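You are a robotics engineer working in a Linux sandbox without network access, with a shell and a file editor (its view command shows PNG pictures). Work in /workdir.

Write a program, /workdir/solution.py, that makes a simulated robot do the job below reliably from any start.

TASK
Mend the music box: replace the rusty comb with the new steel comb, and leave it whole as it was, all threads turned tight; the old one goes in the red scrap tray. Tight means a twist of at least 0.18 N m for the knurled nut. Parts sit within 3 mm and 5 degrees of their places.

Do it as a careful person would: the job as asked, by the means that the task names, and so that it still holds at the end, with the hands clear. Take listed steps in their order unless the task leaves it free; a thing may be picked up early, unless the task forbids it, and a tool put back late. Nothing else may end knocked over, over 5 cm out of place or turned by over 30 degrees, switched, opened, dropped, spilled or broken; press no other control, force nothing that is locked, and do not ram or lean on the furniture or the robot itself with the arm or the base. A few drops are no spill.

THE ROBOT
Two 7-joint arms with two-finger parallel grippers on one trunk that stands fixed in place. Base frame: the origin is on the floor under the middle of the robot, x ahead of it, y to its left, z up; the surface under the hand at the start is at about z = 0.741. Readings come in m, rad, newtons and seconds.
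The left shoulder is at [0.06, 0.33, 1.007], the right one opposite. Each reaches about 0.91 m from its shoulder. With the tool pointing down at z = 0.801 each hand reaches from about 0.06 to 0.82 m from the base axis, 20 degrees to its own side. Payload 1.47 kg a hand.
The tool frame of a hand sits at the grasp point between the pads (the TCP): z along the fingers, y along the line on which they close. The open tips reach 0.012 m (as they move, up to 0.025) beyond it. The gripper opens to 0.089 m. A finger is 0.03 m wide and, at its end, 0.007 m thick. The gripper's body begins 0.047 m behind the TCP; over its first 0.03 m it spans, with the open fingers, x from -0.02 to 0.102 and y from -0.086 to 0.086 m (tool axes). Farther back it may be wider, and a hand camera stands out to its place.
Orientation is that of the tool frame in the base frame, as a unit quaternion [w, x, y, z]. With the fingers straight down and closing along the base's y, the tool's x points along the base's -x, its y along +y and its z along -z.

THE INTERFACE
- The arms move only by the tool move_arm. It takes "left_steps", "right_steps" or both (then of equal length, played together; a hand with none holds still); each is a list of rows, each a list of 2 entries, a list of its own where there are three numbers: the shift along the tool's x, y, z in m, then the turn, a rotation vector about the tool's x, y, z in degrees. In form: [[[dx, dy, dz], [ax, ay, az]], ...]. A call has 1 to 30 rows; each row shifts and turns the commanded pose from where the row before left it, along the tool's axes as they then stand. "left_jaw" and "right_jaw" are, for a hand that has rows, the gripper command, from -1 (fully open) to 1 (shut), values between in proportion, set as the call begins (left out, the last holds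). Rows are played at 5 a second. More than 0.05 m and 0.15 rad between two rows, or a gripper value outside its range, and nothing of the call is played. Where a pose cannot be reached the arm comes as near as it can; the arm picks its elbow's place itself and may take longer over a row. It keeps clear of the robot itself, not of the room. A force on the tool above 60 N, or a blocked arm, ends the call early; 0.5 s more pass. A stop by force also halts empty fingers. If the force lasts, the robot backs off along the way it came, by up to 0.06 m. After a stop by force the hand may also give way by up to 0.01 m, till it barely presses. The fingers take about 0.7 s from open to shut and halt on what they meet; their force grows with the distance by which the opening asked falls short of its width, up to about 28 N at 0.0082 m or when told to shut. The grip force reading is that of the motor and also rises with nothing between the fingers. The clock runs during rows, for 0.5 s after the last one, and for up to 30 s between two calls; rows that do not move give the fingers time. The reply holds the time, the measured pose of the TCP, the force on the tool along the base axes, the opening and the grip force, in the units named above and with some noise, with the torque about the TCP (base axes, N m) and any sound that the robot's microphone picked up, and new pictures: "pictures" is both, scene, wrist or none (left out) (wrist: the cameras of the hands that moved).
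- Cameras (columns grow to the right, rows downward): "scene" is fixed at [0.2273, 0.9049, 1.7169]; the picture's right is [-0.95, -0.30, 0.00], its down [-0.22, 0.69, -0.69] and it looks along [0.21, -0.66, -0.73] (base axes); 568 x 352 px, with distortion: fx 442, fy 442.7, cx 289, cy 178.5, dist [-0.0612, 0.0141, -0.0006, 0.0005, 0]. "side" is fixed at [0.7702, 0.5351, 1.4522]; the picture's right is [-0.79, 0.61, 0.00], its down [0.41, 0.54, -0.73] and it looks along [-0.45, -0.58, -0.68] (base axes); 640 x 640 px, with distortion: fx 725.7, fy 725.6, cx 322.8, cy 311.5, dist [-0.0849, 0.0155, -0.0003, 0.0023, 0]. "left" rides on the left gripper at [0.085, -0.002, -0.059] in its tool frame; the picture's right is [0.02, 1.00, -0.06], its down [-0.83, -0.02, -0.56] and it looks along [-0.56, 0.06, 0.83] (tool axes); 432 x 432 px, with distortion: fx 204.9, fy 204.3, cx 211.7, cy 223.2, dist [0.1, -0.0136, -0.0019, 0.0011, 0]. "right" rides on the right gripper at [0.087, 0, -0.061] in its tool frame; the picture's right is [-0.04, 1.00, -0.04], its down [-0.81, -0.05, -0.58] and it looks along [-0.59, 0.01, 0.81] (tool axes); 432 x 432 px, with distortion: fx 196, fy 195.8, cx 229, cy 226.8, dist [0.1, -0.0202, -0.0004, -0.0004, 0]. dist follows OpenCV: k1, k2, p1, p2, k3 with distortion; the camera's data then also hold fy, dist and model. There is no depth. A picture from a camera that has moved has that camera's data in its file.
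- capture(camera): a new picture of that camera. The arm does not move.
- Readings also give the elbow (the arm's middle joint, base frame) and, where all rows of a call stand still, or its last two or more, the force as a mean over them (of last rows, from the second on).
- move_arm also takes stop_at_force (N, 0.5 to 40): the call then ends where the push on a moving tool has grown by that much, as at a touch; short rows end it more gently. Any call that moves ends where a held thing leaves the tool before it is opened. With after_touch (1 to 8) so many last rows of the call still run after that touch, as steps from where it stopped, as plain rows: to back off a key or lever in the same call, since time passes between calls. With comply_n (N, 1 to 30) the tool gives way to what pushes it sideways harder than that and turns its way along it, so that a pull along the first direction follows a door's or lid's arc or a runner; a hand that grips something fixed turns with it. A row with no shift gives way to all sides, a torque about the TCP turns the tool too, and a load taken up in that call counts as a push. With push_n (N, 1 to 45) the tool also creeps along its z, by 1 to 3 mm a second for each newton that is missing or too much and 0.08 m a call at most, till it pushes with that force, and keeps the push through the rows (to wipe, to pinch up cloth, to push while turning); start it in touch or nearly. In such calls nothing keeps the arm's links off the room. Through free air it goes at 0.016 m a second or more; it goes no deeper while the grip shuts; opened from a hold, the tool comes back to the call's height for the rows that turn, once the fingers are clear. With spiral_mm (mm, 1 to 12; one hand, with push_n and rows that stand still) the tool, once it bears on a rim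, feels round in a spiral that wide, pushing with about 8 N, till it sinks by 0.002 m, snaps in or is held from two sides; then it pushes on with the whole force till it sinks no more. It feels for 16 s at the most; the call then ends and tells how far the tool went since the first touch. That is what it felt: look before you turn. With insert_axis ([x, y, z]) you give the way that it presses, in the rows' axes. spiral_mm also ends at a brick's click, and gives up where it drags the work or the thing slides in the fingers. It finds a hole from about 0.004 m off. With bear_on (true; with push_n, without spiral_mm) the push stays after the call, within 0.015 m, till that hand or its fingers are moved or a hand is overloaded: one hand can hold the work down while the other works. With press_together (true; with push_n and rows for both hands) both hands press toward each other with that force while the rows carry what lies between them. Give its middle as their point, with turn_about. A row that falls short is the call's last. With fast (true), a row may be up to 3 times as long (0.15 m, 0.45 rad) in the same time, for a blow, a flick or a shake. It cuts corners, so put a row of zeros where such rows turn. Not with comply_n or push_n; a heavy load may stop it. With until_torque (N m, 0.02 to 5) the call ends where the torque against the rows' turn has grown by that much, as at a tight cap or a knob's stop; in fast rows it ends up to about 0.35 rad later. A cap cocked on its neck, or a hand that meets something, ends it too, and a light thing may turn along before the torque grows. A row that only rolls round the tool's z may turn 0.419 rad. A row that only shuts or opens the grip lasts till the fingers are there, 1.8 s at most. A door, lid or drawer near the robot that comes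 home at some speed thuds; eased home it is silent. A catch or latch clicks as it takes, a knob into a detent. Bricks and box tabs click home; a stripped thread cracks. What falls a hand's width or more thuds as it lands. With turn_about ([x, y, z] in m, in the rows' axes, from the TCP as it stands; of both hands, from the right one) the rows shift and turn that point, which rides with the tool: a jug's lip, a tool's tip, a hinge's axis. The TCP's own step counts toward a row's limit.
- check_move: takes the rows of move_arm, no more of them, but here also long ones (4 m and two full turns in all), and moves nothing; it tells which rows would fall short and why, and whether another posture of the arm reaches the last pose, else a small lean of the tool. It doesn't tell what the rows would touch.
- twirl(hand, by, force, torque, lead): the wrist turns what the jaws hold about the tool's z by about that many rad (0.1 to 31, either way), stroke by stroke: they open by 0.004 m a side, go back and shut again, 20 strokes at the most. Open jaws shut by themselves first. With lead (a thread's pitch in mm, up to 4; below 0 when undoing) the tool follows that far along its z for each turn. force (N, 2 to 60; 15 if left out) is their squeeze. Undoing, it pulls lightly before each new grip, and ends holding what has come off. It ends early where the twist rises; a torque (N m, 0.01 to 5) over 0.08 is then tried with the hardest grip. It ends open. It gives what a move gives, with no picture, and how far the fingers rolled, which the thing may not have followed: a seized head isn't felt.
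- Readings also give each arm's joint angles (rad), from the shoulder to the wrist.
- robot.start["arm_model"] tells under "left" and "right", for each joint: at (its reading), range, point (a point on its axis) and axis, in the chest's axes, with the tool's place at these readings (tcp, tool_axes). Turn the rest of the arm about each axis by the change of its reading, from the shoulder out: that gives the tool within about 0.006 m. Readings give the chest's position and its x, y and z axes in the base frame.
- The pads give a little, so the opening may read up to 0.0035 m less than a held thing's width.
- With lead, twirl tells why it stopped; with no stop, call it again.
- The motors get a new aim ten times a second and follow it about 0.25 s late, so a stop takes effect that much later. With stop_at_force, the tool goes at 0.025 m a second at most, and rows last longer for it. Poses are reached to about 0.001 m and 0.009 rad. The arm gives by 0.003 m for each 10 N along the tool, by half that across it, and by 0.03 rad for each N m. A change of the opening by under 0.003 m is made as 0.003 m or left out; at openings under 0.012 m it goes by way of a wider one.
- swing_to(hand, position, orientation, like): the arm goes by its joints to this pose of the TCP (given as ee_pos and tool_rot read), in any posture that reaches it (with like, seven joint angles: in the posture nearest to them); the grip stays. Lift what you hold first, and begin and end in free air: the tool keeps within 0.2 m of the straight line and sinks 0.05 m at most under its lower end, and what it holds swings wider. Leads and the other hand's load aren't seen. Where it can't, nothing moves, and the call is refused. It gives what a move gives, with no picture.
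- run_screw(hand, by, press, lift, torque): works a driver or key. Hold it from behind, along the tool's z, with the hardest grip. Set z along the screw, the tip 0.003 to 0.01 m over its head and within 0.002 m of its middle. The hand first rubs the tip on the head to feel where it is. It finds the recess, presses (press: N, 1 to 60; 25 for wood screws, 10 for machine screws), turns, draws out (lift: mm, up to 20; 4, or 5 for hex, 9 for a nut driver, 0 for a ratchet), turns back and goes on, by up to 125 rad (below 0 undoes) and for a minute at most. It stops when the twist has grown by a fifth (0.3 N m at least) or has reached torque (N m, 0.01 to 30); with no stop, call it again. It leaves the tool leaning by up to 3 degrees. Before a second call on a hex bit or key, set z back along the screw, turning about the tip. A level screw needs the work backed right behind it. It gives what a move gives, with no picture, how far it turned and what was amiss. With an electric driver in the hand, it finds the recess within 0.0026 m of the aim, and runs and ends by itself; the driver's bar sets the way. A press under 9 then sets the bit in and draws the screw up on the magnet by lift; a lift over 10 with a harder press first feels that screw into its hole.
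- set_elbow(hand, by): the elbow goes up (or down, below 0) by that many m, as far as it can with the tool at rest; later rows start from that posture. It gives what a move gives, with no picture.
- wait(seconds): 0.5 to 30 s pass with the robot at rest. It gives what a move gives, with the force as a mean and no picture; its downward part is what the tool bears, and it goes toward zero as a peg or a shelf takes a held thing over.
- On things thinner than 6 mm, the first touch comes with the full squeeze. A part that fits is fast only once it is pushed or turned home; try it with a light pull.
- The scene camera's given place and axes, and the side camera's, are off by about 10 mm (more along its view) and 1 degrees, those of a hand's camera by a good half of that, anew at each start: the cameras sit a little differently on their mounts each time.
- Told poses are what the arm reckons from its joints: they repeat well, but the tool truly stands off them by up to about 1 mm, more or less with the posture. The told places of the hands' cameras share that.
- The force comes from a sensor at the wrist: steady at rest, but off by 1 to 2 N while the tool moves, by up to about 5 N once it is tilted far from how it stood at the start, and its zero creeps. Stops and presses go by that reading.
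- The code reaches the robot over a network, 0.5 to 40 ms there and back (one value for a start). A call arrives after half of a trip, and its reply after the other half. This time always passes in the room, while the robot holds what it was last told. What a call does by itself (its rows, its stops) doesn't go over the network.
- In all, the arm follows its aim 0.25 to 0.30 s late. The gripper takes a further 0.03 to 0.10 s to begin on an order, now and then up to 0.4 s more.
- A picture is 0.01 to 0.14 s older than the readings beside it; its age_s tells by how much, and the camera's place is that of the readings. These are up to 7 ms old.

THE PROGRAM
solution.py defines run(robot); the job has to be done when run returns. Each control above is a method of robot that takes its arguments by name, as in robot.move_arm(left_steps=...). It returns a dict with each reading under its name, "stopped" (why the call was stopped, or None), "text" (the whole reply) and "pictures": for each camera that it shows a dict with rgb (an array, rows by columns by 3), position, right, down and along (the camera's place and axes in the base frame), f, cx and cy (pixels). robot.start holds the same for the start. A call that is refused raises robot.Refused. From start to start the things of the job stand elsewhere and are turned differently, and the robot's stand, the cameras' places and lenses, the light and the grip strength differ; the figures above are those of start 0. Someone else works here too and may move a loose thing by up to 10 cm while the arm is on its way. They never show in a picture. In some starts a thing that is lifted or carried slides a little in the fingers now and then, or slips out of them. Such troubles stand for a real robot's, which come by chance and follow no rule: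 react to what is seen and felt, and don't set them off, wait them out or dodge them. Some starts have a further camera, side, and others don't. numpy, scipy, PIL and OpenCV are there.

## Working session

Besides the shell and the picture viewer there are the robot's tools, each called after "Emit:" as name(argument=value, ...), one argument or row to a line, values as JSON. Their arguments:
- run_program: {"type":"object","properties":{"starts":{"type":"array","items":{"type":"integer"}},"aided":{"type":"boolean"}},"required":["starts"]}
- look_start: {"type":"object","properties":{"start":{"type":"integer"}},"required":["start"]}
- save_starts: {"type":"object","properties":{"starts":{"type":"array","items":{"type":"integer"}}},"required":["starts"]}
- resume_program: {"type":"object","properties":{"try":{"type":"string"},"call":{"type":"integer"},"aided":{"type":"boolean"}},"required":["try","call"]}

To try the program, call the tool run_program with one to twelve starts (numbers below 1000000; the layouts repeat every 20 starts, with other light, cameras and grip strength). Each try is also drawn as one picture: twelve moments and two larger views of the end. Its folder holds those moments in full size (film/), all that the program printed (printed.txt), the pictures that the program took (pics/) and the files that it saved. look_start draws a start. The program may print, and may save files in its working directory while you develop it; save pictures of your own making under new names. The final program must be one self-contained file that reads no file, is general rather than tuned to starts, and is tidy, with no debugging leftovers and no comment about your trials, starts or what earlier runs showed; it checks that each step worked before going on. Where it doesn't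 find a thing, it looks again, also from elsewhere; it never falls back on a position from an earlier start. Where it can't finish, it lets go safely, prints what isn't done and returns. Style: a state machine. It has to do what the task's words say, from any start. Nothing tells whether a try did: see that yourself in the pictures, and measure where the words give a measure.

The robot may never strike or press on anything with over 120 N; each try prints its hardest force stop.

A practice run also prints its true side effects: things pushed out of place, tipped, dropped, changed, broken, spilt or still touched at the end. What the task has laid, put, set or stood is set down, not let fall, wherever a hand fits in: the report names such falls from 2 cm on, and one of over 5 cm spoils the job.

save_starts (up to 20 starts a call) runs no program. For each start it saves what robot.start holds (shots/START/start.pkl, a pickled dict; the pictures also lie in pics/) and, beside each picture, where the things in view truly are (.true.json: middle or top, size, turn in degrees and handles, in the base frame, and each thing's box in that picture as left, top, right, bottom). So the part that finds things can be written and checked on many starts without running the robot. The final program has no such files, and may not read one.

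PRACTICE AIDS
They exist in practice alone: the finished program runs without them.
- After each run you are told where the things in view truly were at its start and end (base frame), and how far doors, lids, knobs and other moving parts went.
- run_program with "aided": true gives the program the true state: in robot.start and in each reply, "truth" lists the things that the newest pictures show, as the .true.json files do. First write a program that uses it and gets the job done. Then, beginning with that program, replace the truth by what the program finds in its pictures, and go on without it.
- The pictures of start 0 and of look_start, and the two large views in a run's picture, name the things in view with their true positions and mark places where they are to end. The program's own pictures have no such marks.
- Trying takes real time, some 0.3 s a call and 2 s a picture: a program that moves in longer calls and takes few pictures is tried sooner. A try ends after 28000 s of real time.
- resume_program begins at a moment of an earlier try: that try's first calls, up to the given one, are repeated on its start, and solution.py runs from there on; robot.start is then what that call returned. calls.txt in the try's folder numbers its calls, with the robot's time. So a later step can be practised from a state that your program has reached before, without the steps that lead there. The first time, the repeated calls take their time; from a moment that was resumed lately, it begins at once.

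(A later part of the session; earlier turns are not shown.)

```bash
cd /workdir && cat src/e_job.py | sed -n 520,990p
```

```text
        self.rest(self.other(self.arm))
        self.measure_box(first=True)
        scale = self.scale
        nuts = [make_nut("left nut", scale, STUD_Y), make_nut("right nut", scale, -STUD_Y)]
        bar, old, new = make_bar(scale), make_comb("rusty comb", "rust", scale), make_comb("steel comb", "steel", scale)
        self.parts = [*nuts, bar, old, new]
        for part in (*nuts, bar, old):
            part.on_studs = True
        self.place_box(self.box)
        rise = self.touch(self.box((0, 0, NUT_SEAT * scale)), self.box.yaw + self.arm.sign * np.pi / 2)
        if abs(rise) > 0.027:
            self.arm.calibrated = False
            raise Setback("the fingers didn't feel what the camera saw")
        self.arm.mount[:3] += self.arm.look().told.R.T @ UP * rise
        self.place_box(self.box.shifted(UP * rise))
        self.tray.pose.p[2] = self.table
        self.bench = Bench(self.overview, self.table, self.solids())
        new.pose, new.sure = self.spot_steel_comb(self.overview), False
        self.steps = [(nuts[0], ASIDE), (nuts[1], ASIDE), (bar, ASIDE), (old, TRAY),
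                      (new, STUDS), (bar, STUDS), (nuts[0], STUDS), (nuts[1], STUDS)]
        return "begin_step"

    def begin_step(self):
        self.setbacks = 0
        if not self.steps:
            return "finish"
        print(f"{self.part.name} {self.place}")
        return "prepare"

    def prepare(self):
        """Measures the box afresh; its pictures will also show by their change where a part has fallen."""
        self.use(self.fitter)
        self.reference, self.origin = self.measure_box(), self.part.pose
        if self.place == TRAY:
            self.use(self.nearest_arm(self.tray.pose.p))
            self.measure_tray()
        return "locate" if self.part.sure else "search_table"

    def end_step(self):
        self.steps.pop(0)
        return "begin_step"

    def search_box(self):
        """Looks for a fallen part by what has changed on and round the box."""
        part, origin = self.part, self.origin
        self.use(self.fitter)
        views = self.measure_box()
        changes = [Change(view, self.table + PLATE_TOP, self.solids(part), earlier)
                   for view, earlier in zip(views, self.reference)]
        gone = np.mean([change.scores(part.body, origin([part.body.middle]), origin.R[None])[0] for change in changes])
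        fit = part.round and self.spot_on_stud(part, views)
        if fit or gone < -0.1 and not part.round:
            part.pose, part.sure = fit.pose if fit else origin, True
            return "found"
        for change in changes:
            change.ignore(origin, part.solid)
        hunt = self.hunt(part, changes, self.box.p, 0.35)
        for point in [hunt.pose(part.body.middle)] * bool(hunt.edges > 0.03) + [part.middle]:
            self.use(self.nearest_arm(point))
            if self.inspect(part, point, changes if norm(point - self.box.p) < 0.27 else ()):
                return "found"
        return "search_table"

    def search_table(self):
        """Looks for the part round where it was last, then farther out."""
        part = self.part
        last = part.middle * [1, 1, 0] + UP * self.table
        for dx, dy, height in ((0, 0, 0.17), (0, 0, 0.22), (-0.1, 0, 0.2), (0, 0.15, 0.2), (0, -0.15, 0.2),
                               (0.12, 0, 0.2), (0, 0.3, 0.2), (0, -0.3, 0.2)):
            centre = last + [dx, dy, 0]
            self.use(self.nearest_arm(centre))
            view = self.look_down(centre, height, self.arm.aim[3] + (height > 0.21))
            fit = self.spot_level(part, view, centre)
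            if fit and not part.fallen:
                part.pose, part.sure, part.on_studs = fit.pose, True, False
                return "prepare"
            lead = fit or self.hunt(part, [self.oddities(view, part)], centre, 0.14)
            likely = fit or lead.cover > 0.2 and part.shows_in(lead, [view])
            if likely and self.inspect(part, lead.pose(part.body.middle)):
                return "found"
        part.fallen = True
        self.setbacks += 4
        raise Setback(f"the {part.name} isn't in sight")

    def found(self):
        """Decides what to do with a part that has turned up."""
        part = self.part
        offset = (self.box @ part.seat).inside(part.pose.p)
        level = part.pose.tilt < 0.05
        part.on_studs = level and norm(offset[:2]) < 0.004 and offset[2] < 0.01
        part.fallen = not part.on_studs and not (level and part.pose.p[2] < self.table + 0.002)
        if self.place == TRAY and self.tray.holds(part):
            return "end_step"
        free = not part.fallen and self.clearance(part.pose, part.solid, self.obstacles(part)) > 0.025
        return "end_step" if self.place == ASIDE and free else "locate"

    def locate(self):
        """Chooses a grip, and looks closely on the way to it."""
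        part = self.part
        plan = self.choose_grip(part.pose)
        if plan is None:
            return "push"
        arm, self.choice, self.opening = plan
        if not self.choice.upright and not self.other(arm).calibrated:
            self.use(self.other(arm))
        self.use(arm)
        if part.on_studs and self.witness is not arm:
            self.measure_box()
        aim = arm.aim_at(part.pose @ self.choice.pose)
        views = [] if part.on_studs or part.fallen else [self.look_down(part.pose.p, 0.14, aim[3])]
        self.travel(self.hover(aim, self.opening), opening=self.opening)
        if part.on_studs:
            self.check_box()
        elif not part.fallen:
            fit = Fit([*views, arm.look()], part.shape, part.pose, part.slack(0.005, 0.002), (0.004, 0.002, 0.0015),
                      self.solids(part))
            if not part.borne_out(fit) or fit.holes < 0.55:
                part.sure = False
                raise Setback(f"the {part.name} isn't where it was")
            part.pose = fit.pose
        return "grasp"

    def push(self):
        """Slides a part that lies where the fingers can't get round it."""
        part = self.part
        self.use(self.nearest_arm(part.middle))
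        start, end = self.push_plan()
        self.travel(self.hover(start, 0), opening=0)
        part.sure, part.fallen = False, True
        if self.arm.feel(start, 3, 0.003):
            self.arm.follow([raised(self.arm.aim, 0.002)])
        self.arm.feel(np.r_[end[:2], self.arm.aim[2:]], 8, 0.003)
        raise Setback(f"the {part.name} had to be slid clear")

    # ---- taking a part

    def holding(self, arm, grip):
        return abs(arm.opening - grip.width) < 0.0045

    def take(self, part, grip):
        self.held, self.grip, self.span = part, grip, self.arm.opening

    def measure_grip(self):
        """Updates where the part sits in the fingers; gives False if it isn't seen there, or has tilted."""
        part, view = self.held, self.arm.look()
        pose = self.held_pose
        slack = [0.0005, 0.0005, 0.005, 0, 0, 0] if part.round else [0.005, 0.005, 0.005, 0, 0, 0.02]
        fit = Fit([view], part.shape, pose, slack, (0.007, 0.003, 0.0015))
        if fit.holes < 0.45 or abs(self.arm.opening - self.span) > 0.0007:
            return False
        if norm((fit.pose.p - pose.p)[:2]) < 0.0015:
            slack[:2] = 0.0003, 0.0003
            fit = Fit([view], part.shape, Pose([*pose.p[:2], fit.pose.p[2]], fit.pose.R), slack, (0.002, 0.0015))
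        self.grip = fit.pose.inverse() @ view.tool
        return True

    def grasp(self):
        part, arm = self.part, self.arm
        aim = arm.aim_at(part.pose @ self.choice.pose)
        arm.settle(self.hover(aim, self.opening))
        part.sure = False
        if arm.feel(aim, 5, 0.004):
            if norm(arm.aim[:3] - aim[:3]) > 0.0025:
                raise Setback(f"the fingers met something on the way to the {part.name}")
            arm.follow([raised(arm.aim, 0.001)])
        if part.round and part.on_studs:
            return "unscrew"
        arm.pause(4, opening=0)
        if not self.holding(arm, self.choice):
            raise Setback(f"the {part.name} isn't between the fingers")
        self.take(part, self.choice.pose if part.fallen else part.pose.inverse() @ arm.tool)
        self.regrip = part.fallen
        if not (part.on_studs or part.fallen or self.measure_grip()):
            self.held = None
            raise Setback(f"the {part.name} doesn't sit right in the fingers")
        return "lift"

    def unscrew(self):
        """Undoes the nut till a light pull lifts it; the fingers follow it up only so far that they keep their hold."""
        nut, arm = self.part, self.arm
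        lowest = (self.box @ nut.seat).p[2] + nut.grip_height + FINGER_TIP
        rolled = self.loosen()
        for _ in range(12):
            height = np.clip(arm.aim[2], lowest - 0.001, lowest + 0.004)
            if height != arm.aim[2]:
                arm.follow([raised(arm.aim, height - arm.aim[2])], step=0.002)
            rolled += arm.twirl(-11 if rolled < 20 else -5, lead=-LEAD)
            if "nothing" in arm.stopped:
                break
            if "come off" in arm.stopped or (arm.stopped or rolled > 25) and self.comes_up():
                self.take(nut, self.choice.pose)
                self.regrip = False
                return "lift"
        raise Setback(f"the {nut.name} didn't come off")

    def loosen(self):
        """Turns the nut with the hardest grip, ever more briskly, till it runs lightly; gives the last turn."""
        arm = self.arm
        for attempt in range(8):
            start = arm.aim
            end = arm.twisted(start, np.clip(arm.twist(start) + 2 * arm.sign, 0.4, 2 * np.pi - 0.4))
            arm.pause(4, opening=0)
            arm.roll(end[3], 0.4 if attempt else 0.14)
            light = abs(arm.read("ft_torque")[2]) < 0.07 and end[3] - start[3] > 1
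            arm.pause(4, opening=self.opening)
            if light:
                break
            arm.roll(end[3] - 2 - 0.1 * attempt)
        return end[3] - start[3]

    def comes_up(self):
        arm = self.arm
        seated = arm.aim
        arm.pause(4, opening=0)
        resting = arm.force()
        if not arm.feel(raised(seated, 0.006), 7, 0.001) and resting[2] - arm.force()[2] < 3.5:
            return True
        arm.follow([seated], step=0.002)
        arm.pause(3, opening=self.opening)
        return False

    def lift(self):
        part, arm = self.part, self.arm
        start = arm.aim
        top = raised(start, max(self.floor([start])[0] + 0.003 - start[2], 0.015))
        for _ in range(5):
            if not arm.feel(top, 12, 0.003):
                part.on_studs = part.tight = False
                return "carry"
            top[:2] += self.ease(np.zeros(3))
        arm.feel(np.r_[arm.aim[:2], start[2:]], 15)
        self.held = None
        raise Setback(f"the {part.name} sticks")

    def ease(self, resting):
        """Gives way to the sideways force on the tool; gives the shift."""
        shift = np.clip((self.arm.force() - resting)[:2] * 0.0003, -0.001, 0.001)
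        self.arm.follow([self.arm.aim + np.r_[shift, 0, 0, 0, 0]])
        return shift

    def hand_over(self):
        """Passes a part that lay on its side or back to the other hand, which takes it from above."""
        part, giver, taker = self.part, self.arm, self.other(self.arm)
        pose, grip = self.meeting(taker)
        offer = giver.aim_at(pose @ self.grip)
        self.travel(np.r_[giver.aim[:2], offer[2], giver.aim[3:]])
        self.travel(offer)
        pose, views = self.held_pose, []
        for back in (0.1, 0.04):
            taker.glide([drawn_back(taker.aim_at(pose @ grip.pose), back)], opening=grip.width + 0.014)
            views.append(taker.look())
        fit = Fit(views, part.shape, pose, [0.002] * 3 + [0.02] * 3, (0.005, 0.003, 0.0015),
                  [(giver.tool, hand_solid(giver.opening + 0.002))])
        if not part.borne_out(fit):
            raise Setback(f"the {part.name} isn't seen in the other hand")
        aim = taker.aim_at(fit.pose @ grip.pose)
        taker.settle(drawn_back(aim, 0.025))
        taker.feel(aim, 4)
        taker.pause(4, opening=0)
        if not self.holding(taker, grip):
            raise Setback(f"the other hand didn't get the {part.name}")
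        self.arm, self.choice = taker, grip
        self.take(part, grip.pose)
        giver.pause(3, opening=giver.opening + 0.01)
        self.rest(giver)
        self.travel(taker.upright(aim[:3], aim[3]))
        return "carry"

    # ---- bringing it to its place

    def carry(self):
        part, arm = self.part, self.arm
        if not self.choice.upright:
            return "hand_over"
        seen = not self.regrip and self.measure_grip()
        self.goal = None
        if self.place == STUDS and seen or self.place == TRAY and not (self.regrip and arm.wound):
            self.goal = self.final_pose(arm, self.grip)
        if self.goal is None:
            self.goal, state, height = self.parking_pose(), "set_aside", 0.016
        elif self.place == TRAY:
            state, height = "scrap", TRAY_RIM + 0.012
        else:
            state, height = "put_on", STUD_TIP * self.scale - part.seat.p[2] + 0.013
        aim = raised(arm.aim_at(self.goal @ self.grip), height)
        if state == "put_on":
            aim[:3] -= heading(aim[3]) * (0.03 + heading(aim[3]) @ (aim[:3] - self.box.p))
        self.travel(*self.low_route(aim))
        return state

    def shun_goal(self, reason):
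        self.bench.room[norm((self.bench.grid - self.goal.p)[..., :2]) < 0.05] = 0
        raise Setback(reason)

    def set_down(self):
        """Lowers the part to the goal till it touches, and lets go."""
        part, arm = self.held, self.arm
        level = self.goal.tilt < 0.05 and self.measure_grip()
        above, aim = arm.aim, arm.aim_at(self.goal @ self.grip)
        touched = arm.feel(np.r_[aim[:2], self.table + FINGER_TIP - 0.005, aim[3:]], 3, 0.0015)
        if not touched or arm.tool.p[2] > aim[2] + 0.01 and level and self.setbacks < 4:
            arm.follow([above], step=0.005)
            self.shun_goal(f"the {part.name} found no level place")
        part.pose = Pose.level([*self.held_pose.p[:2], self.goal(corners(part.solid))[..., 2].min()], self.goal.yaw)
        self.let_go()

    def let_go(self):
        arm = self.arm
        arm.pause(3, opening=self.choice.width + 0.01)
        self.held = None
        arm.glide([raised(arm.aim, 0.05)], 0.008)

    def lies_there(self, part, view):
        fit = Fit([view], part.shape, part.pose, part.slack(0.003, 0), (0.004, 0.002), self.solids(part))
        part.sure = part.borne_out(fit)
        part.fallen = not part.sure
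        if part.sure:
            part.pose = fit.pose
        return part.sure

    def goal_is_bare(self, view):
        grid = level_grid(self.goal.p, 0.15, 0.002)
        rgb, valid = view.flatten(grid, self.solids() + self.load(view))
        valid &= ~self.bench.at(self.bench.beyond, grid)
        colour = tint(rgb)
        odd = valid & (norm(colour - np.median(colour[valid | ~valid.any()], 0)) > 0.14)
        odd = cv2.morphologyEx(np.uint8(odd), cv2.MORPH_OPEN, disc(2))
        return odd[gap(self.goal, self.held.solid, grid) < 0.025].sum() < 30

    def set_aside(self):
        if self.setbacks < 4 and not self.goal_is_bare(self.arm.look()):
            self.shun_goal(f"something lies where the {self.part.name} was to go")
        self.set_down()
        if not self.lies_there(self.part, self.arm.look()):
            raise Setback(f"the {self.part.name} doesn't lie as it was put")
        if self.place != ASIDE:
            raise Setback(f"the {self.part.name} has to be gripped afresh")
        return "end_step"

    def scrap(self):
        part, above, known, view = self.part, self.arm.aim, self.tray.pose, self.arm.look()
        rim = Fit([view], self.tray.shape, known, [0.003, 0.003, 0, 0, 0, 0.03], (0.004, 0.002),
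                  [(self.box, BOX_SOLID * self.scale)] + self.load(view))
        if rim.edges < 0.45 or norm(rim.pose.p - known.p) > 0.004:
            self.measure_tray()
            if not self.tray.pose.near(known, 0.008, 0.1):
                raise Setback("the tray has been moved")
            self.travel(above)
        self.set_down()
        self.lies_there(part, self.arm.look())
        if not self.lies_there(part, self.measure_tray()) or not self.tray.holds(part):
            raise Setback(f"the {part.name} isn't in the tray")
        return "end_step"

    def put_on(self):
        """Threads the part onto the studs, feeling for them if it lands on their tips."""
        part, arm = self.part, self.arm
        self.check_box()
        self.regrip = True
        tips = STUD_TIP * self.scale - part.seat.p[2]
        arm.glide([raised(arm.aim_at(self.goal @ self.grip), tips + 0.013)], 0.012)
        if not self.measure_grip():
            raise Setback(f"the {part.name} doesn't sit right in the fingers")
        home = arm.aim_at(self.goal @ self.grip)
        arm.settle(raised(home, tips + 0.004))
        resting, height = arm.force(), np.inf
        for _ in range(6):
            arm.feel(np.r_[arm.aim[:2], home[2] - 0.004, home[3:]], 6, 0.0015)
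            if arm.tool.p[2] - home[2] > tips - 0.0045:
                self.measure_grip()
            before, height = height, self.held_pose.p[2] - self.goal.p[2]
            if height < (tips - 0.0045 if part.round else 0.008 if height > before - 0.0005 else 0.0025):
                part.on_studs, part.sure, part.pose = True, True, self.box @ part.seat
                self.ease(resting)
                if part.round:
                    return "tighten"
                self.let_go()
                return "check_seat"
            if height > tips - 0.0045 and not self.grope(resting):
                break
            self.ease(resting)
        arm.follow([np.r_[arm.aim[:2], home[2] + tips + 0.014, home[3:]]], step=0.003)
        raise Setback(f"the {part.name} won't go onto the studs")

    def grope(self, resting):
        """Slides the part round on the studs' tips under a light push; gives True once it sinks."""
        arm = self.arm
        pressed, level = raised(arm.aim, -0.0025), arm.tool.p[2]
        for radius, count in ((0, 1), (0.0012, 6), (0.0024, 10)):
            for offset in circle(0, 0, 0, radius, count)[:, :3]:
                arm.follow([pressed + np.r_[offset, 0, 0, 0]], step=0.001)
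                if arm.force()[2] - resting[2] < 2.5 and arm.tool.p[2] < level - 0.0012:
                    return True
        return False

    def tighten(self):
        """Runs the nut down till it takes the torque, with the fingertips clear of the bar."""
        nut, arm = self.part, self.arm
        x, y, _ = self.held_pose.p
        arm.pause(3, opening=nut.width + 0.01)
        self.held = None
        on_bar = nut.pose.p[2] + FINGER_TIP
        rolled, verdict = 0, ""
        while rolled < 55 and not verdict:
            left = max(THREAD * self.scale - rolled * LEAD / (2000 * np.pi), 0)
            if not rolled or arm.aim[2] < on_bar + nut.grip_height + left - 0.002:
                arm.settle(np.r_[x, y, on_bar + nut.grip_height + left, arm.aim[3], 0, 0])
            rolled += 0.5 + arm.twirl(14, lead=LEAD if left else 0.1, torque=TORQUE)
            verdict = arm.stopped if arm.aim[2] > on_bar + 0.001 else ""
        slipped = re.search(r"slip, at about ([\d.]+)", verdict)
        nut.tight = "rose to the torque" in verdict or bool(slipped and float(slipped[1]) > 0.21)
        arm.glide([raised(arm.aim, 0.04)], 0.008)
        return "check_seat"

    def check_seat(self):
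        """Feels whether the part is all the way down; a cocked nut takes the torque too, but stands proud."""
        part = self.part
        rise = self.touch(part.pose((0, 0, part.height)), self.box.yaw + self.arm.sign * np.pi / 2)
        if abs(rise) > 0.0025 or part.round and not part.tight:
            part.tight, part.sure = False, part.round and -0.0025 < rise < 0.01
            raise Setback(f"the {part.name} isn't fast on its seat")
        return "end_step"

    # ---- trouble, and the end

    def recover(self):
        arm, idle = self.arm, self.other(self.arm)
        idle.pause(3, opening=min(idle.opening + 0.01, 0.089))
        self.rest(idle)
        arm.pause(2)
        if self.held and self.holding(arm, self.choice):
            self.regrip |= arm.wound
            return "carry"
        if self.held:
            lost, self.held = self.held, None
            lost.pose, lost.sure, lost.on_studs, lost.fallen = self.held_pose, False, False, True
        else:
            arm.pause(3, opening=max(arm.opening, min(arm.opening + 0.008, self.opening or 0)))
        self.withdraw(arm)
        if self.setbacks > 2:
            self.rest(arm)
        if not self.steps:
            return "survey"
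        if self.part.tight:
            return "check_seat"
        if self.part.sure:
            return "prepare"
        return "search_box" if self.part.fallen or self.part.on_studs else "search_table"

    def finish(self):
        for arm in self.arms:
            self.rest(arm)
        print("The music box is mended.")
        return "done"

    def give_up(self):
        print("Not done:", ", ".join(f"{part.name} {place}" for part, place in self.steps) or "the whole job")
        if self.held:
            self.travel(self.arm.upright(self.arm.aim[:3] + UP * 0.02, self.arm.aim[3]))
            self.arm.feel(np.r_[self.arm.aim[:2], self.table + FINGER_TIP, self.arm.aim[3:]], 3, 0.003)
            self.let_go()
        for arm in self.arms if self.bench else ():
            self.rest(arm)
        return "done"


def run(robot):
    Job(robot).run()
```

```bash
cd /workdir && cat src/d_world.py && cat src/c_arm.py
```

```text
# ---------------------------------------------------------------- the things

COLLAR = 0.35
NUT_SLIDES = (0, 0.008, -0.008)
SLIDES = (0, 0.012, -0.012, 0.024, -0.024, 0.037, -0.037)


class Grip:
    """A way to hold a part: the tool's pose in its frame and the width between the pads.

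    With an upright grip the part can be set down the right way up.
    """

    def __init__(self, tips, approach, closing, width, cost, upright=True):
        approach, closing = np.array(approach, float), np.array(closing, float)
        self.pose = Pose(tips - approach * finger_tip(width), np.c_[np.cross(closing, approach), closing, approach])
        self.width, self.cost, self.upright = width, cost, upright


class Part:
    """A loose part: its shape, how it is gripped, its seat on the box and where it is now."""

    def __init__(self, name, metal, scale, solid, outline, holes, bore, grip_height, seat):
        self.name, self.metal = name, metal
        self.solid = solid * scale
        self.shape = Shape(scaled(outline, scale), np.array(holes) * scale, bore * scale, None, 0.5)
        self.width, self.height = 2 * self.solid[0, 1, 0], self.solid[0, 1, 2]
        self.grip_height = grip_height
        self.seat = Pose(np.array(seat) * scale)
        self.round = len(holes) == 1
        self.toothed = len(solid) > 1
        self.body = Body(self.prisms(), self.shape.holes, self.shape.bore)
        self.grips = sorted([*self.top_grips(), *self.other_grips()], key=lambda grip: grip.cost)
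        self.pose = None
        self.sure = True
        self.on_studs = self.tight = self.fallen = False

    def prisms(self):
        """The part as profiles, each with the line along which it is drawn out."""
        if self.round:
            neck = COLLAR * self.height
            wheel, collar = (circle(0, 0, neck, share * self.width, 16)[:, :3] for share in (0.49, 0.31))
            return [(wheel, UP * (self.height - neck)), (collar[::-1], -UP * neck)]
        (back, end, _), (front, _, top) = self.solid[0]
        tips, _, thin = self.solid[-1, 1]
        profile = [(back, 0), (back, top), (front, top)] + [(front, thin), (tips, thin)] * self.toothed + [(tips, 0)]
        return [(np.array([(x, end, z) for x, z in profile]), np.array([0, -2 * end, 0]))]

    def top_grips(self):
        """The grips from above; those at the middle and at full depth cost nothing."""
        for angle, slide, rise in product(np.radians(range(0, 360, 15) if self.round else (90, -90)),
                                          NUT_SLIDES if self.round else SLIDES,
                                          self.height * np.array((0, 0.35, 0.52) if self.round else (0, 0.2))):
            yield Grip(slide * heading(angle) + UP * (self.grip_height + rise), -UP, heading(angle + np.pi / 2),
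                       self.width, 20 * abs(slide) + 60 * rise)

    def other_grips(self):
        """The grips for a part that lies on its side or on its back."""
        if self.round:
            for angle in np.radians(range(0, 360, 15)):
                closing = heading(angle + np.pi / 2)
                for slide in NUT_SLIDES:
                    yield Grip(slide * heading(angle) + UP * (COLLAR * self.height - 0.002), UP, closing,
                               0.62 * self.width, 2 + 20 * abs(slide), False)
                for tilt, slide, way in product((50, 72), NUT_SLIDES, (1, -1)):
                    slant = turn(closing * np.radians(tilt))
                    yield Grip(UP * 0.68 * self.height - slant @ (UP * 0.0045 + heading(angle) * slide), -slant @ UP,
                               way * closing, self.width, 0.03 * tilt + 20 * abs(slide))
                for slide, way in product(NUT_SLIDES, (1, -1)):
                    yield Grip(UP * self.height / 2 + slide * closing, heading(angle), way * UP, self.height,
                               3.5 + 20 * abs(slide))
            return
        back, front = self.solid[0, 0, 0], self.solid[-1, 1, 0]
        for slide, way in product(SLIDES, (1, -1)):
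            cost = 2.5 - 12 * abs(slide)
            for side, depth in product((1, -1), (0.003, -0.002)):
                yield Grip([side * depth, slide, self.height / 2], [side, 0, 0], way * UP, self.height,
                           cost - 60 * depth, False)
            if self.toothed:
                yield Grip([(back + front) / 2, slide, 0.7 * self.height], UP, [way, 0, 0], front - back, cost, False)
                rocked = Pose([-back, slide, self.height], turn([0, np.arctan2(0.75 * self.height, front + back), 0]))
                yield Grip(rocked([(front + 3 * back) / 2, 0, 0]), rocked.R[:, 2], way * rocked.R[:, 0],
                           front - back, cost, False)

    def points(self, pose=None):
        return (pose or self.pose)(self.body.ridges[:, 0] + self.body.middle)

    @property
    def middle(self):
        return self.pose(self.body.middle)

    def looks_right(self, view, pose):
        """Whether the colour at a pose is that of the part's metal; glare may be brass or steel."""
        points = pose(skin(self.solid * [0.7, 0.7, 1], 0.003))
        points = points[view.sees(points)]
        if not len(points):
            return False
        red, green, blue = np.median(view.sample(view.project(points)[None])[0], 0) + 12
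        if green > 245:
            return self.metal != "rust"
        if green > 1.42 * blue and (red < 1.38 * green or self.round):
            return self.metal == "brass"
        return self.metal == ("rust" if red > 1.28 * green else "steel")

    def slack(self, sideways, upward):
        """The freedoms of a fit in which the part stays level."""
        return [sideways, sideways, upward, 0, 0, 0 if self.round else 0.05]

    def shows_in(self, hunt, views, rigour=1.0):
        needed = np.interp(hunt.cover, [-0.3, 0, 0.3], [0.2, 0.13, 0.1] if self.round else [0.6, 0.39, 0.24])
        return hunt.edges > rigour * needed and any(self.looks_right(view, hunt.pose) for view in views)

    def borne_out(self, fit):
        return fit.edges > (0.3 if self.round else 0.47) and fit.holes > 0.45


def make_nut(name, scale, y):
    return Part(name, "brass", scale, blocks((-0.013, 0.013, -0.013, 0.013, 0, 0.016)),
                circle(0, 0, 0.016, 0.0126, 28), [(0, 0, 0.016)], 0.003, 0.0045, (0, y, NUT_SEAT))


def make_bar(scale):
    return Part("clamp bar", "brass", scale, blocks((-0.009, 0.009, -0.052, 0.052, 0, 0.009)),
                rectangle(-0.009, 0.009, -0.052, 0.052, 0.009),
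                [(0, STUD_Y, 0.009), (0, -STUD_Y, 0.009)], 0.0035, 0.002, (0, 0, BAR_SEAT))


def make_comb(name, metal, scale):
    teeth = rectangle(0.009, 0.0415, -0.054, 0.054, 0.003)
    outline = np.r_[rectangle(-0.009, 0.009, -0.055, 0.055, 0.012), teeth[teeth[:, 3] > 0.5]]
    solid = blocks((-0.009, 0.009, -0.055, 0.055, 0, 0.012), (0.009, 0.0415, -0.054, 0.054, 0, 0.003))
    return Part(name, metal, scale, solid, outline, [(0, STUD_Y, 0.012), (0, -STUD_Y, 0.012)], 0.0035, 0.005,
                (0, 0, COMB_SEAT))


class Tray:
    def __init__(self, pose, half):
        self.pose, self.half = pose, half

    @property
    def shape(self):
        x, y = self.half
        return Shape(rectangle(-x, x, -y, y, TRAY_RIM), channel=redness)

    @property
    def solid(self):
        x, y = self.half
        wall = 0.005
        return blocks((-x, wall - x, -y, y, 0, TRAY_RIM), (x - wall, x, -y, y, 0, TRAY_RIM),
                      (-x, x, -y, wall - y, 0, TRAY_RIM), (-x, x, y - wall, y, 0, TRAY_RIM),
                      (-x, x, -y, y, 0, TRAY_FLOOR))

    def holds(self, part):
        points = self.pose.inside(part.points())
        return (np.abs(points[:, :2]) < self.half).all() and points[:, 2].min() < TRAY_FLOOR + 0.004

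    def refit(self, views, solids=()):
        """Fits the rim's place and size, from the outside in; gives how well the pictures bear it out."""
        slack = np.array([0.02, 0.02, 0.2, 0.1, 0.1])
        self.half = self.half + 0.006

        def unpack(x):
            x = x * slack
            return self.pose.nudged([x[0], x[1], 0, 0, 0, x[2]]), np.r_[1 + x[3:], 1]

        def residuals(x):
            pose, stretch = unpack(x)
            return np.concatenate([sighting.errors(pose, stretch=stretch) for sighting in sightings] + [x])

        for reach in (0.02, 0.01, 0.003):
            sightings = [Sighting(view, self.shape, self.pose, reach, solids) for view in views]
            self.pose, stretch = unpack(least_squares(residuals, np.zeros(5), max_nfev=15, x_scale=0.2).x)
            self.half = self.half * stretch[:2]
        return Fit(views, self.shape, self.pose, [0.001, 0.001, 0, 0, 0, 0], [0.002], solids).edges


class Bench:
    """The table top as the survey shows it: where it is bare, and what stands around."""

    CELL = 0.005

    def __init__(self, views, table, solids):
        self.grid = level_grid(np.array([0.5, 0.0, table]), (0.4, 0.7), self.CELL)
        bare, pale, seen, behind = (np.zeros(self.grid.shape[:2], bool) for _ in range(4))
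        for view in views:
            rgb, valid = view.flatten(self.grid, solids)
            behind |= view.flatten(self.grid)[1] & ~valid
            log, colour = np.log(cv2.medianBlur(np.uint8(rgb), 3) + 12.0), tint(rgb)
            near = valid & (np.abs(self.grid[..., 0] - 0.42) < 0.15) & (np.abs(self.grid[..., 1]) < 0.45)
            bare |= valid & (norm(colour - np.median(colour[near], 0)) < 0.14)
            red, _, blue = np.moveaxis(log - np.median(log[near], 0), -1, 0)
            pale |= valid & (blue > 0.2) & (blue > red + 0.2)
            seen |= valid
        other = cv2.morphologyEx(np.uint8(~bare & (seen | ~behind)), cv2.MORPH_OPEN, disc(2))
        leaflet, self.leaflet = self.find_leaflet(pale)
        self.beyond = (cv2.morphologyEx(other, cv2.MORPH_OPEN, disc(16)) | leaflet) > 0
        self.room = cv2.distanceTransform(1 - (other | leaflet), cv2.DIST_L2, 3) * self.CELL
        self.inset = cv2.distanceTransform(np.uint8(~self.beyond), cv2.DIST_L2, 3) * self.CELL

    def find_leaflet(self, pale):
        """The large pale thing at the back: its cells, and points on its face, which leans away."""
        back = cv2.morphologyEx(np.uint8(pale & (self.grid[..., 0] > 0.5)), cv2.MORPH_CLOSE, disc(2))
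        count, labels, stats, _ = cv2.connectedComponentsWithStats(back, connectivity=4)
        cells, areas = np.zeros_like(back), stats[1:, cv2.CC_STAT_AREA]
        if count < 2 or areas.max() * self.CELL ** 2 < 0.008:
            return cells, np.zeros((0, 3))
        hull = cv2.convexHull(cv2.findNonZero(np.uint8(labels == areas.argmax() + 1)))
        cv2.fillConvexPoly(cells, hull, 1)
        hull = cv2.approxPolyDP(hull, 3, True)[:, 0]
        ends = self.grid[hull[:, 1], hull[:, 0]]
        sides = np.roll(ends, -1, 0) - ends
        front = (ends + sides / 2)[:, 0] < ends[:, 0].mean()
        foot = (np.abs(sides[:, 1]) * front).argmax()
        points = self.grid[::2, ::2][cells[::2, ::2] > 0]
        along = (points - ends[foot]) @ unit(sides[foot])
        depth = np.abs(np.cross(unit(sides[foot]), points - ends[foot])[:, 2])
        within = (along > along[depth < 0.04].min() - 0.01) & (along < along[depth < 0.04].max() + 0.01)
        return cells, (points + np.minimum(0.015 + 1.5 * depth, 0.3)[:, None] * UP)[within]

    def at(self, layer, points):
        cells = np.rint((np.asarray(points)[..., :2] - self.grid[0, 0, :2]) / self.CELL).astype(int)
        cells = np.clip(cells, 0, np.array(layer.shape) - 1)
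        return layer[cells[..., 0], cells[..., 1]]


def find_box(views, centre, half):
    """The box by the edges of its brass plate: pose (or its half turn), scale and score."""
    grid = level_grid(centre + UP * PLATE_TOP, half, 0.003)
    plate = rectangle(*(np.array(PLATE) - [BOX_MIDDLE, BOX_MIDDLE, 0, 0]), 0)
    scales = (0.9, 0.94, 0.98, 1.02, 1.06, 1.1, 1.14)
    brass = False
    for rgb, valid in (view.flatten(grid) for view in views):
        brass = brass | valid & (yellowness(rgb) > np.median(yellowness(rgb)) + 0.25)
    best = search(views, [scaled(plate, s) for s in scales], grid, np.radians(np.arange(-90, 90, 3)), yellowness,
                  allowed=cv2.blur(np.float32(brass), (41, 41)) > 0.08)
    score, middle, number = peaks(best, grid, 1, 0.05)[0]
    return middle @ Pose((-BOX_MIDDLE * scales[number], 0, -PLATE_TOP)), scales[number], score


def half_turned(box, scale):
    return box @ Pose.level((2 * BOX_MIDDLE * scale, 0, 0), np.pi)


def find_tray(views, centre, half, solids):
    grid = level_grid(centre + UP * 0.015, half, 0.003)
    halves = [np.array([x, y]) for x in (0.048, 0.056) for y in (0.072, 0.082)]
    outlines = [rectangle(-x, x, -y, y, 0) for x, y in halves]
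    best = search(views, outlines, grid, np.radians(np.arange(-90, 90, 4)), redness, solids)
    score, pose, number = peaks(best, grid, 1, 0.05)[0]
    return Tray(pose.shifted(-UP * 0.015), halves[number]), score


# ---------------------------------------------------------------- arms
# An aim is the tool's x, y, z, its yaw, and its lean from straight down (a turn about x and y).

DOWN = np.diag([-1.0, 1.0, -1.0])
WRIST = 0.25
STILL = [[0.0, 0.0, 0.0], [0.0, 0.0, 0.0]]


class Setback(Exception):
    """A step didn't work out; the job looks again and goes on."""


class GiveUp(Exception):
    """The job can't be finished."""


def lean(aim):
    return turn([*aim[4:], 0])


def tool_pose(aim):
    return Pose(aim[:3], lean(aim) @ turn(UP * aim[3]) @ DOWN)


def raised(aim, by):
    return aim + np.r_[UP * by, 0, 0, 0]


def drawn_back(aim, by):
    return aim - np.r_[tool_pose(aim).R[:, 2] * by, 0, 0, 0]


class Arm:
    """One arm. Rows count from the commanded pose, so that pose is kept here as aim."""

    def __init__(self, robot, side):
        self.robot, self.side = robot, side
        self.sign = 1 if side == "left" else -1
        self.shoulder = np.array([0.06, 0.33 * self.sign, 1.007])
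        self.elbow = np.array([0.08, 0.42 * self.sign, 1.27])
        self.mount = PLAIN_MOUNT.copy()
        self.calibrated = False
        self.reply = robot.start
        self.aim = self.measured()

    def read(self, name):
        return np.array(self.reply[f"{self.side}_{name}"])

    @property
    def tool(self):
        w, x, y, z = self.read("tool_rot")
        return Pose(self.read("ee_pos"), Rotation.from_quat([x, y, z, w]).as_matrix())

    @property
    def opening(self):
        return float(self.read("grip_width"))

    @property
    def stopped(self):
        return self.reply["stopped"] or ""

    @property
    def wound(self):
        """Whether the elbow has drifted so far round that the shoulder may come to its end."""
        return abs(self.read("joint angles")[2]) > 1.3

    def forearm(self, aim):
        """About the forearm's direction, as it is with the tool's lean taken out."""
        return unit(drawn_back(aim, WRIST)[:3] - self.elbow) @ lean(aim)

    def twist(self, aim):
        """The wrist's turn from the one yaw that it can't take."""
        x, y, _ = self.forearm(aim)
        return self.sign * (aim[3] - np.arctan2(y, x))

    def twisted(self, aim, twist):
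        return aim + [0, 0, 0, self.sign * (twist - self.twist(aim)), 0, 0]

    def aim_at(self, tool, twist=np.pi):
        """The aim for a tool pose, its yaw unwrapped around the given twist of the wrist."""
        swing = unit(np.cross(tool.R[:, 2], UP)) * (np.pi - tool.tilt)
        aim = np.r_[tool.p, Pose(R=turn(-swing) @ tool.R).yaw, swing[:2]]
        return self.twisted(aim, twist + wrap(self.twist(aim) - twist))

    def measured(self):
        return self.aim_at(self.tool, self.read("joint angles")[6] + np.pi)

    def reaches(self, aim, spare=0.0):
        wrist = drawn_back(aim, WRIST)[:3] - self.shoulder
        out, leaning = norm(wrist[:2]), norm(aim[4:])
        return (out > 0.2 and np.hypot(out - 0.076, wrist[2]) < 0.62 and self.forearm(aim)[2] > -0.87
                and abs(self.twist(aim) - np.pi) < 2.75 - 0.4 * leaning - spare)

    def upright(self, point, yaw):
        """An aim pointing down at a point, as near to the yaw as the wrist allows."""
        aim = np.r_[point, yaw, 0, 0]
        return self.twisted(aim, np.clip(self.twist(aim) % (2 * np.pi), 0.5, 2 * np.pi - 0.5))

    def play(self, rows, opening=None, **options):
        if opening is not None:
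            options[f"{self.side}_jaw"] = float(np.clip(1 - 2 * opening / 0.089, -1, 1))
        self.reply = self.robot.move_arm(**{f"{self.side}_steps": rows}, **options)

    def pause(self, rows=1, opening=None, **options):
        self.play([STILL] * rows, opening, **options)

    def follow(self, aims, step=0.03, opening=None, stop_at_force=None):
        """Goes through the aims in straight lines. Gives False if it stopped at a touch."""
        path = [self.aim]
        for aim in aims:
            change = aim - path[-1]
            count = int(np.ceil(max(norm(change[:3]) / step, np.abs(change[3:]).sum() / 0.14, 1)))
            path += list(np.linspace(path[-1], aim, count + 1)[1:])
        options = {"stop_at_force": stop_at_force} if stop_at_force else {}
        for first in range(0, len(path) - 1, 30):
            part = path[first:first + 31]
            poses = [tool_pose(aim) for aim in part]
            moves = [a.inverse() @ b for a, b in zip(poses, poses[1:])]
            self.play([[m.p.tolist(), Rotation.from_matrix(m.R).as_rotvec(degrees=True).tolist()]
                       for m in moves], opening, **options)
            self.aim, opening = part[-1], None
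            if self.stopped:
                self.take_up(part)
                if stop_at_force and "force on the tool changed" in self.stopped:
                    return False
                raise Setback(self.stopped)
            if self.astray():
                self.pause(2)
                if self.astray():
                    self.aim = self.measured()
                    raise Setback("the arm fell short of its aim")
        return True

    def roll(self, yaw, step=0.4):
        """Turns the tool about its own axis."""
        count = max(int(np.ceil(abs(yaw - self.aim[3]) / step)), 1)
        self.play([[STILL[0], [0.0, 0.0, float(np.degrees(self.aim[3] - yaw)) / count]]] * count)
        self.aim = self.measured() if self.stopped else np.r_[self.aim[:3], yaw, self.aim[4:]]

    def astray(self):
        error = self.measured() - self.aim
        return norm(error[:3]) > 0.008 or norm(error[3:]) > 0.04

    def take_up(self, path):
        """After a stop, the commanded pose is where the tool got to on its path."""
        here = self.measured()
        line = np.concatenate([np.linspace(a, b, 40) for a, b in zip(path, path[1:])])
        off = norm((line - here) * [1, 1, 1, 0.2, 0.2, 0.2])
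        self.aim = line[off.argmin()] if off.min() < 0.003 else here

    def glide(self, aims, step=0.02, opening=None):
        """Goes through free air, where what error is left shows how the commanded pose has drifted."""
        self.follow(aims, step, opening)
        error = self.measured() - self.aim
        self.aim = self.aim + 0.6 * error
        return error

    def settle(self, aim):
        for _ in range(3):
            error = self.glide([aim], 0.01)
            if norm(error[:3]) < 0.0008 and norm(error[3:]) < 0.01:
                break

    def feel(self, aim, force, step=0.002):
        """Moves gently toward an aim; gives True if it touched something on the way."""
        return not self.follow([aim], step=step, stop_at_force=force)

    def force(self):
        self.pause(3)
        return self.read("mean force")

    def look(self):
        self.pause(pictures="wrist")
        return View(self.reply["pictures"][self.side], self.mount, self.tool, self.opening)

    def unwind(self):
        """Brings the elbow back up, and the shoulder to the middle of its range."""
        self.reply = self.robot.set_elbow(hand=self.side, by=0.3)
        if self.wound:
            like = self.read("joint angles") * [0, 0, 0, 1, 0, 1, 1]
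            self.reply = self.robot.swing_to(hand=self.side, position=self.read("ee_pos").tolist(),
                                             orientation=self.read("tool_rot").tolist(), like=like.tolist())
        self.aim = self.measured()

    def twirl(self, by, **options):
        """Gives how far the fingers rolled."""
        self.reply = self.robot.twirl(hand=self.side, by=by, force=20, **options)
        self.aim = self.measured()
        return abs(self.reply.get("fingers rolled", by))
```

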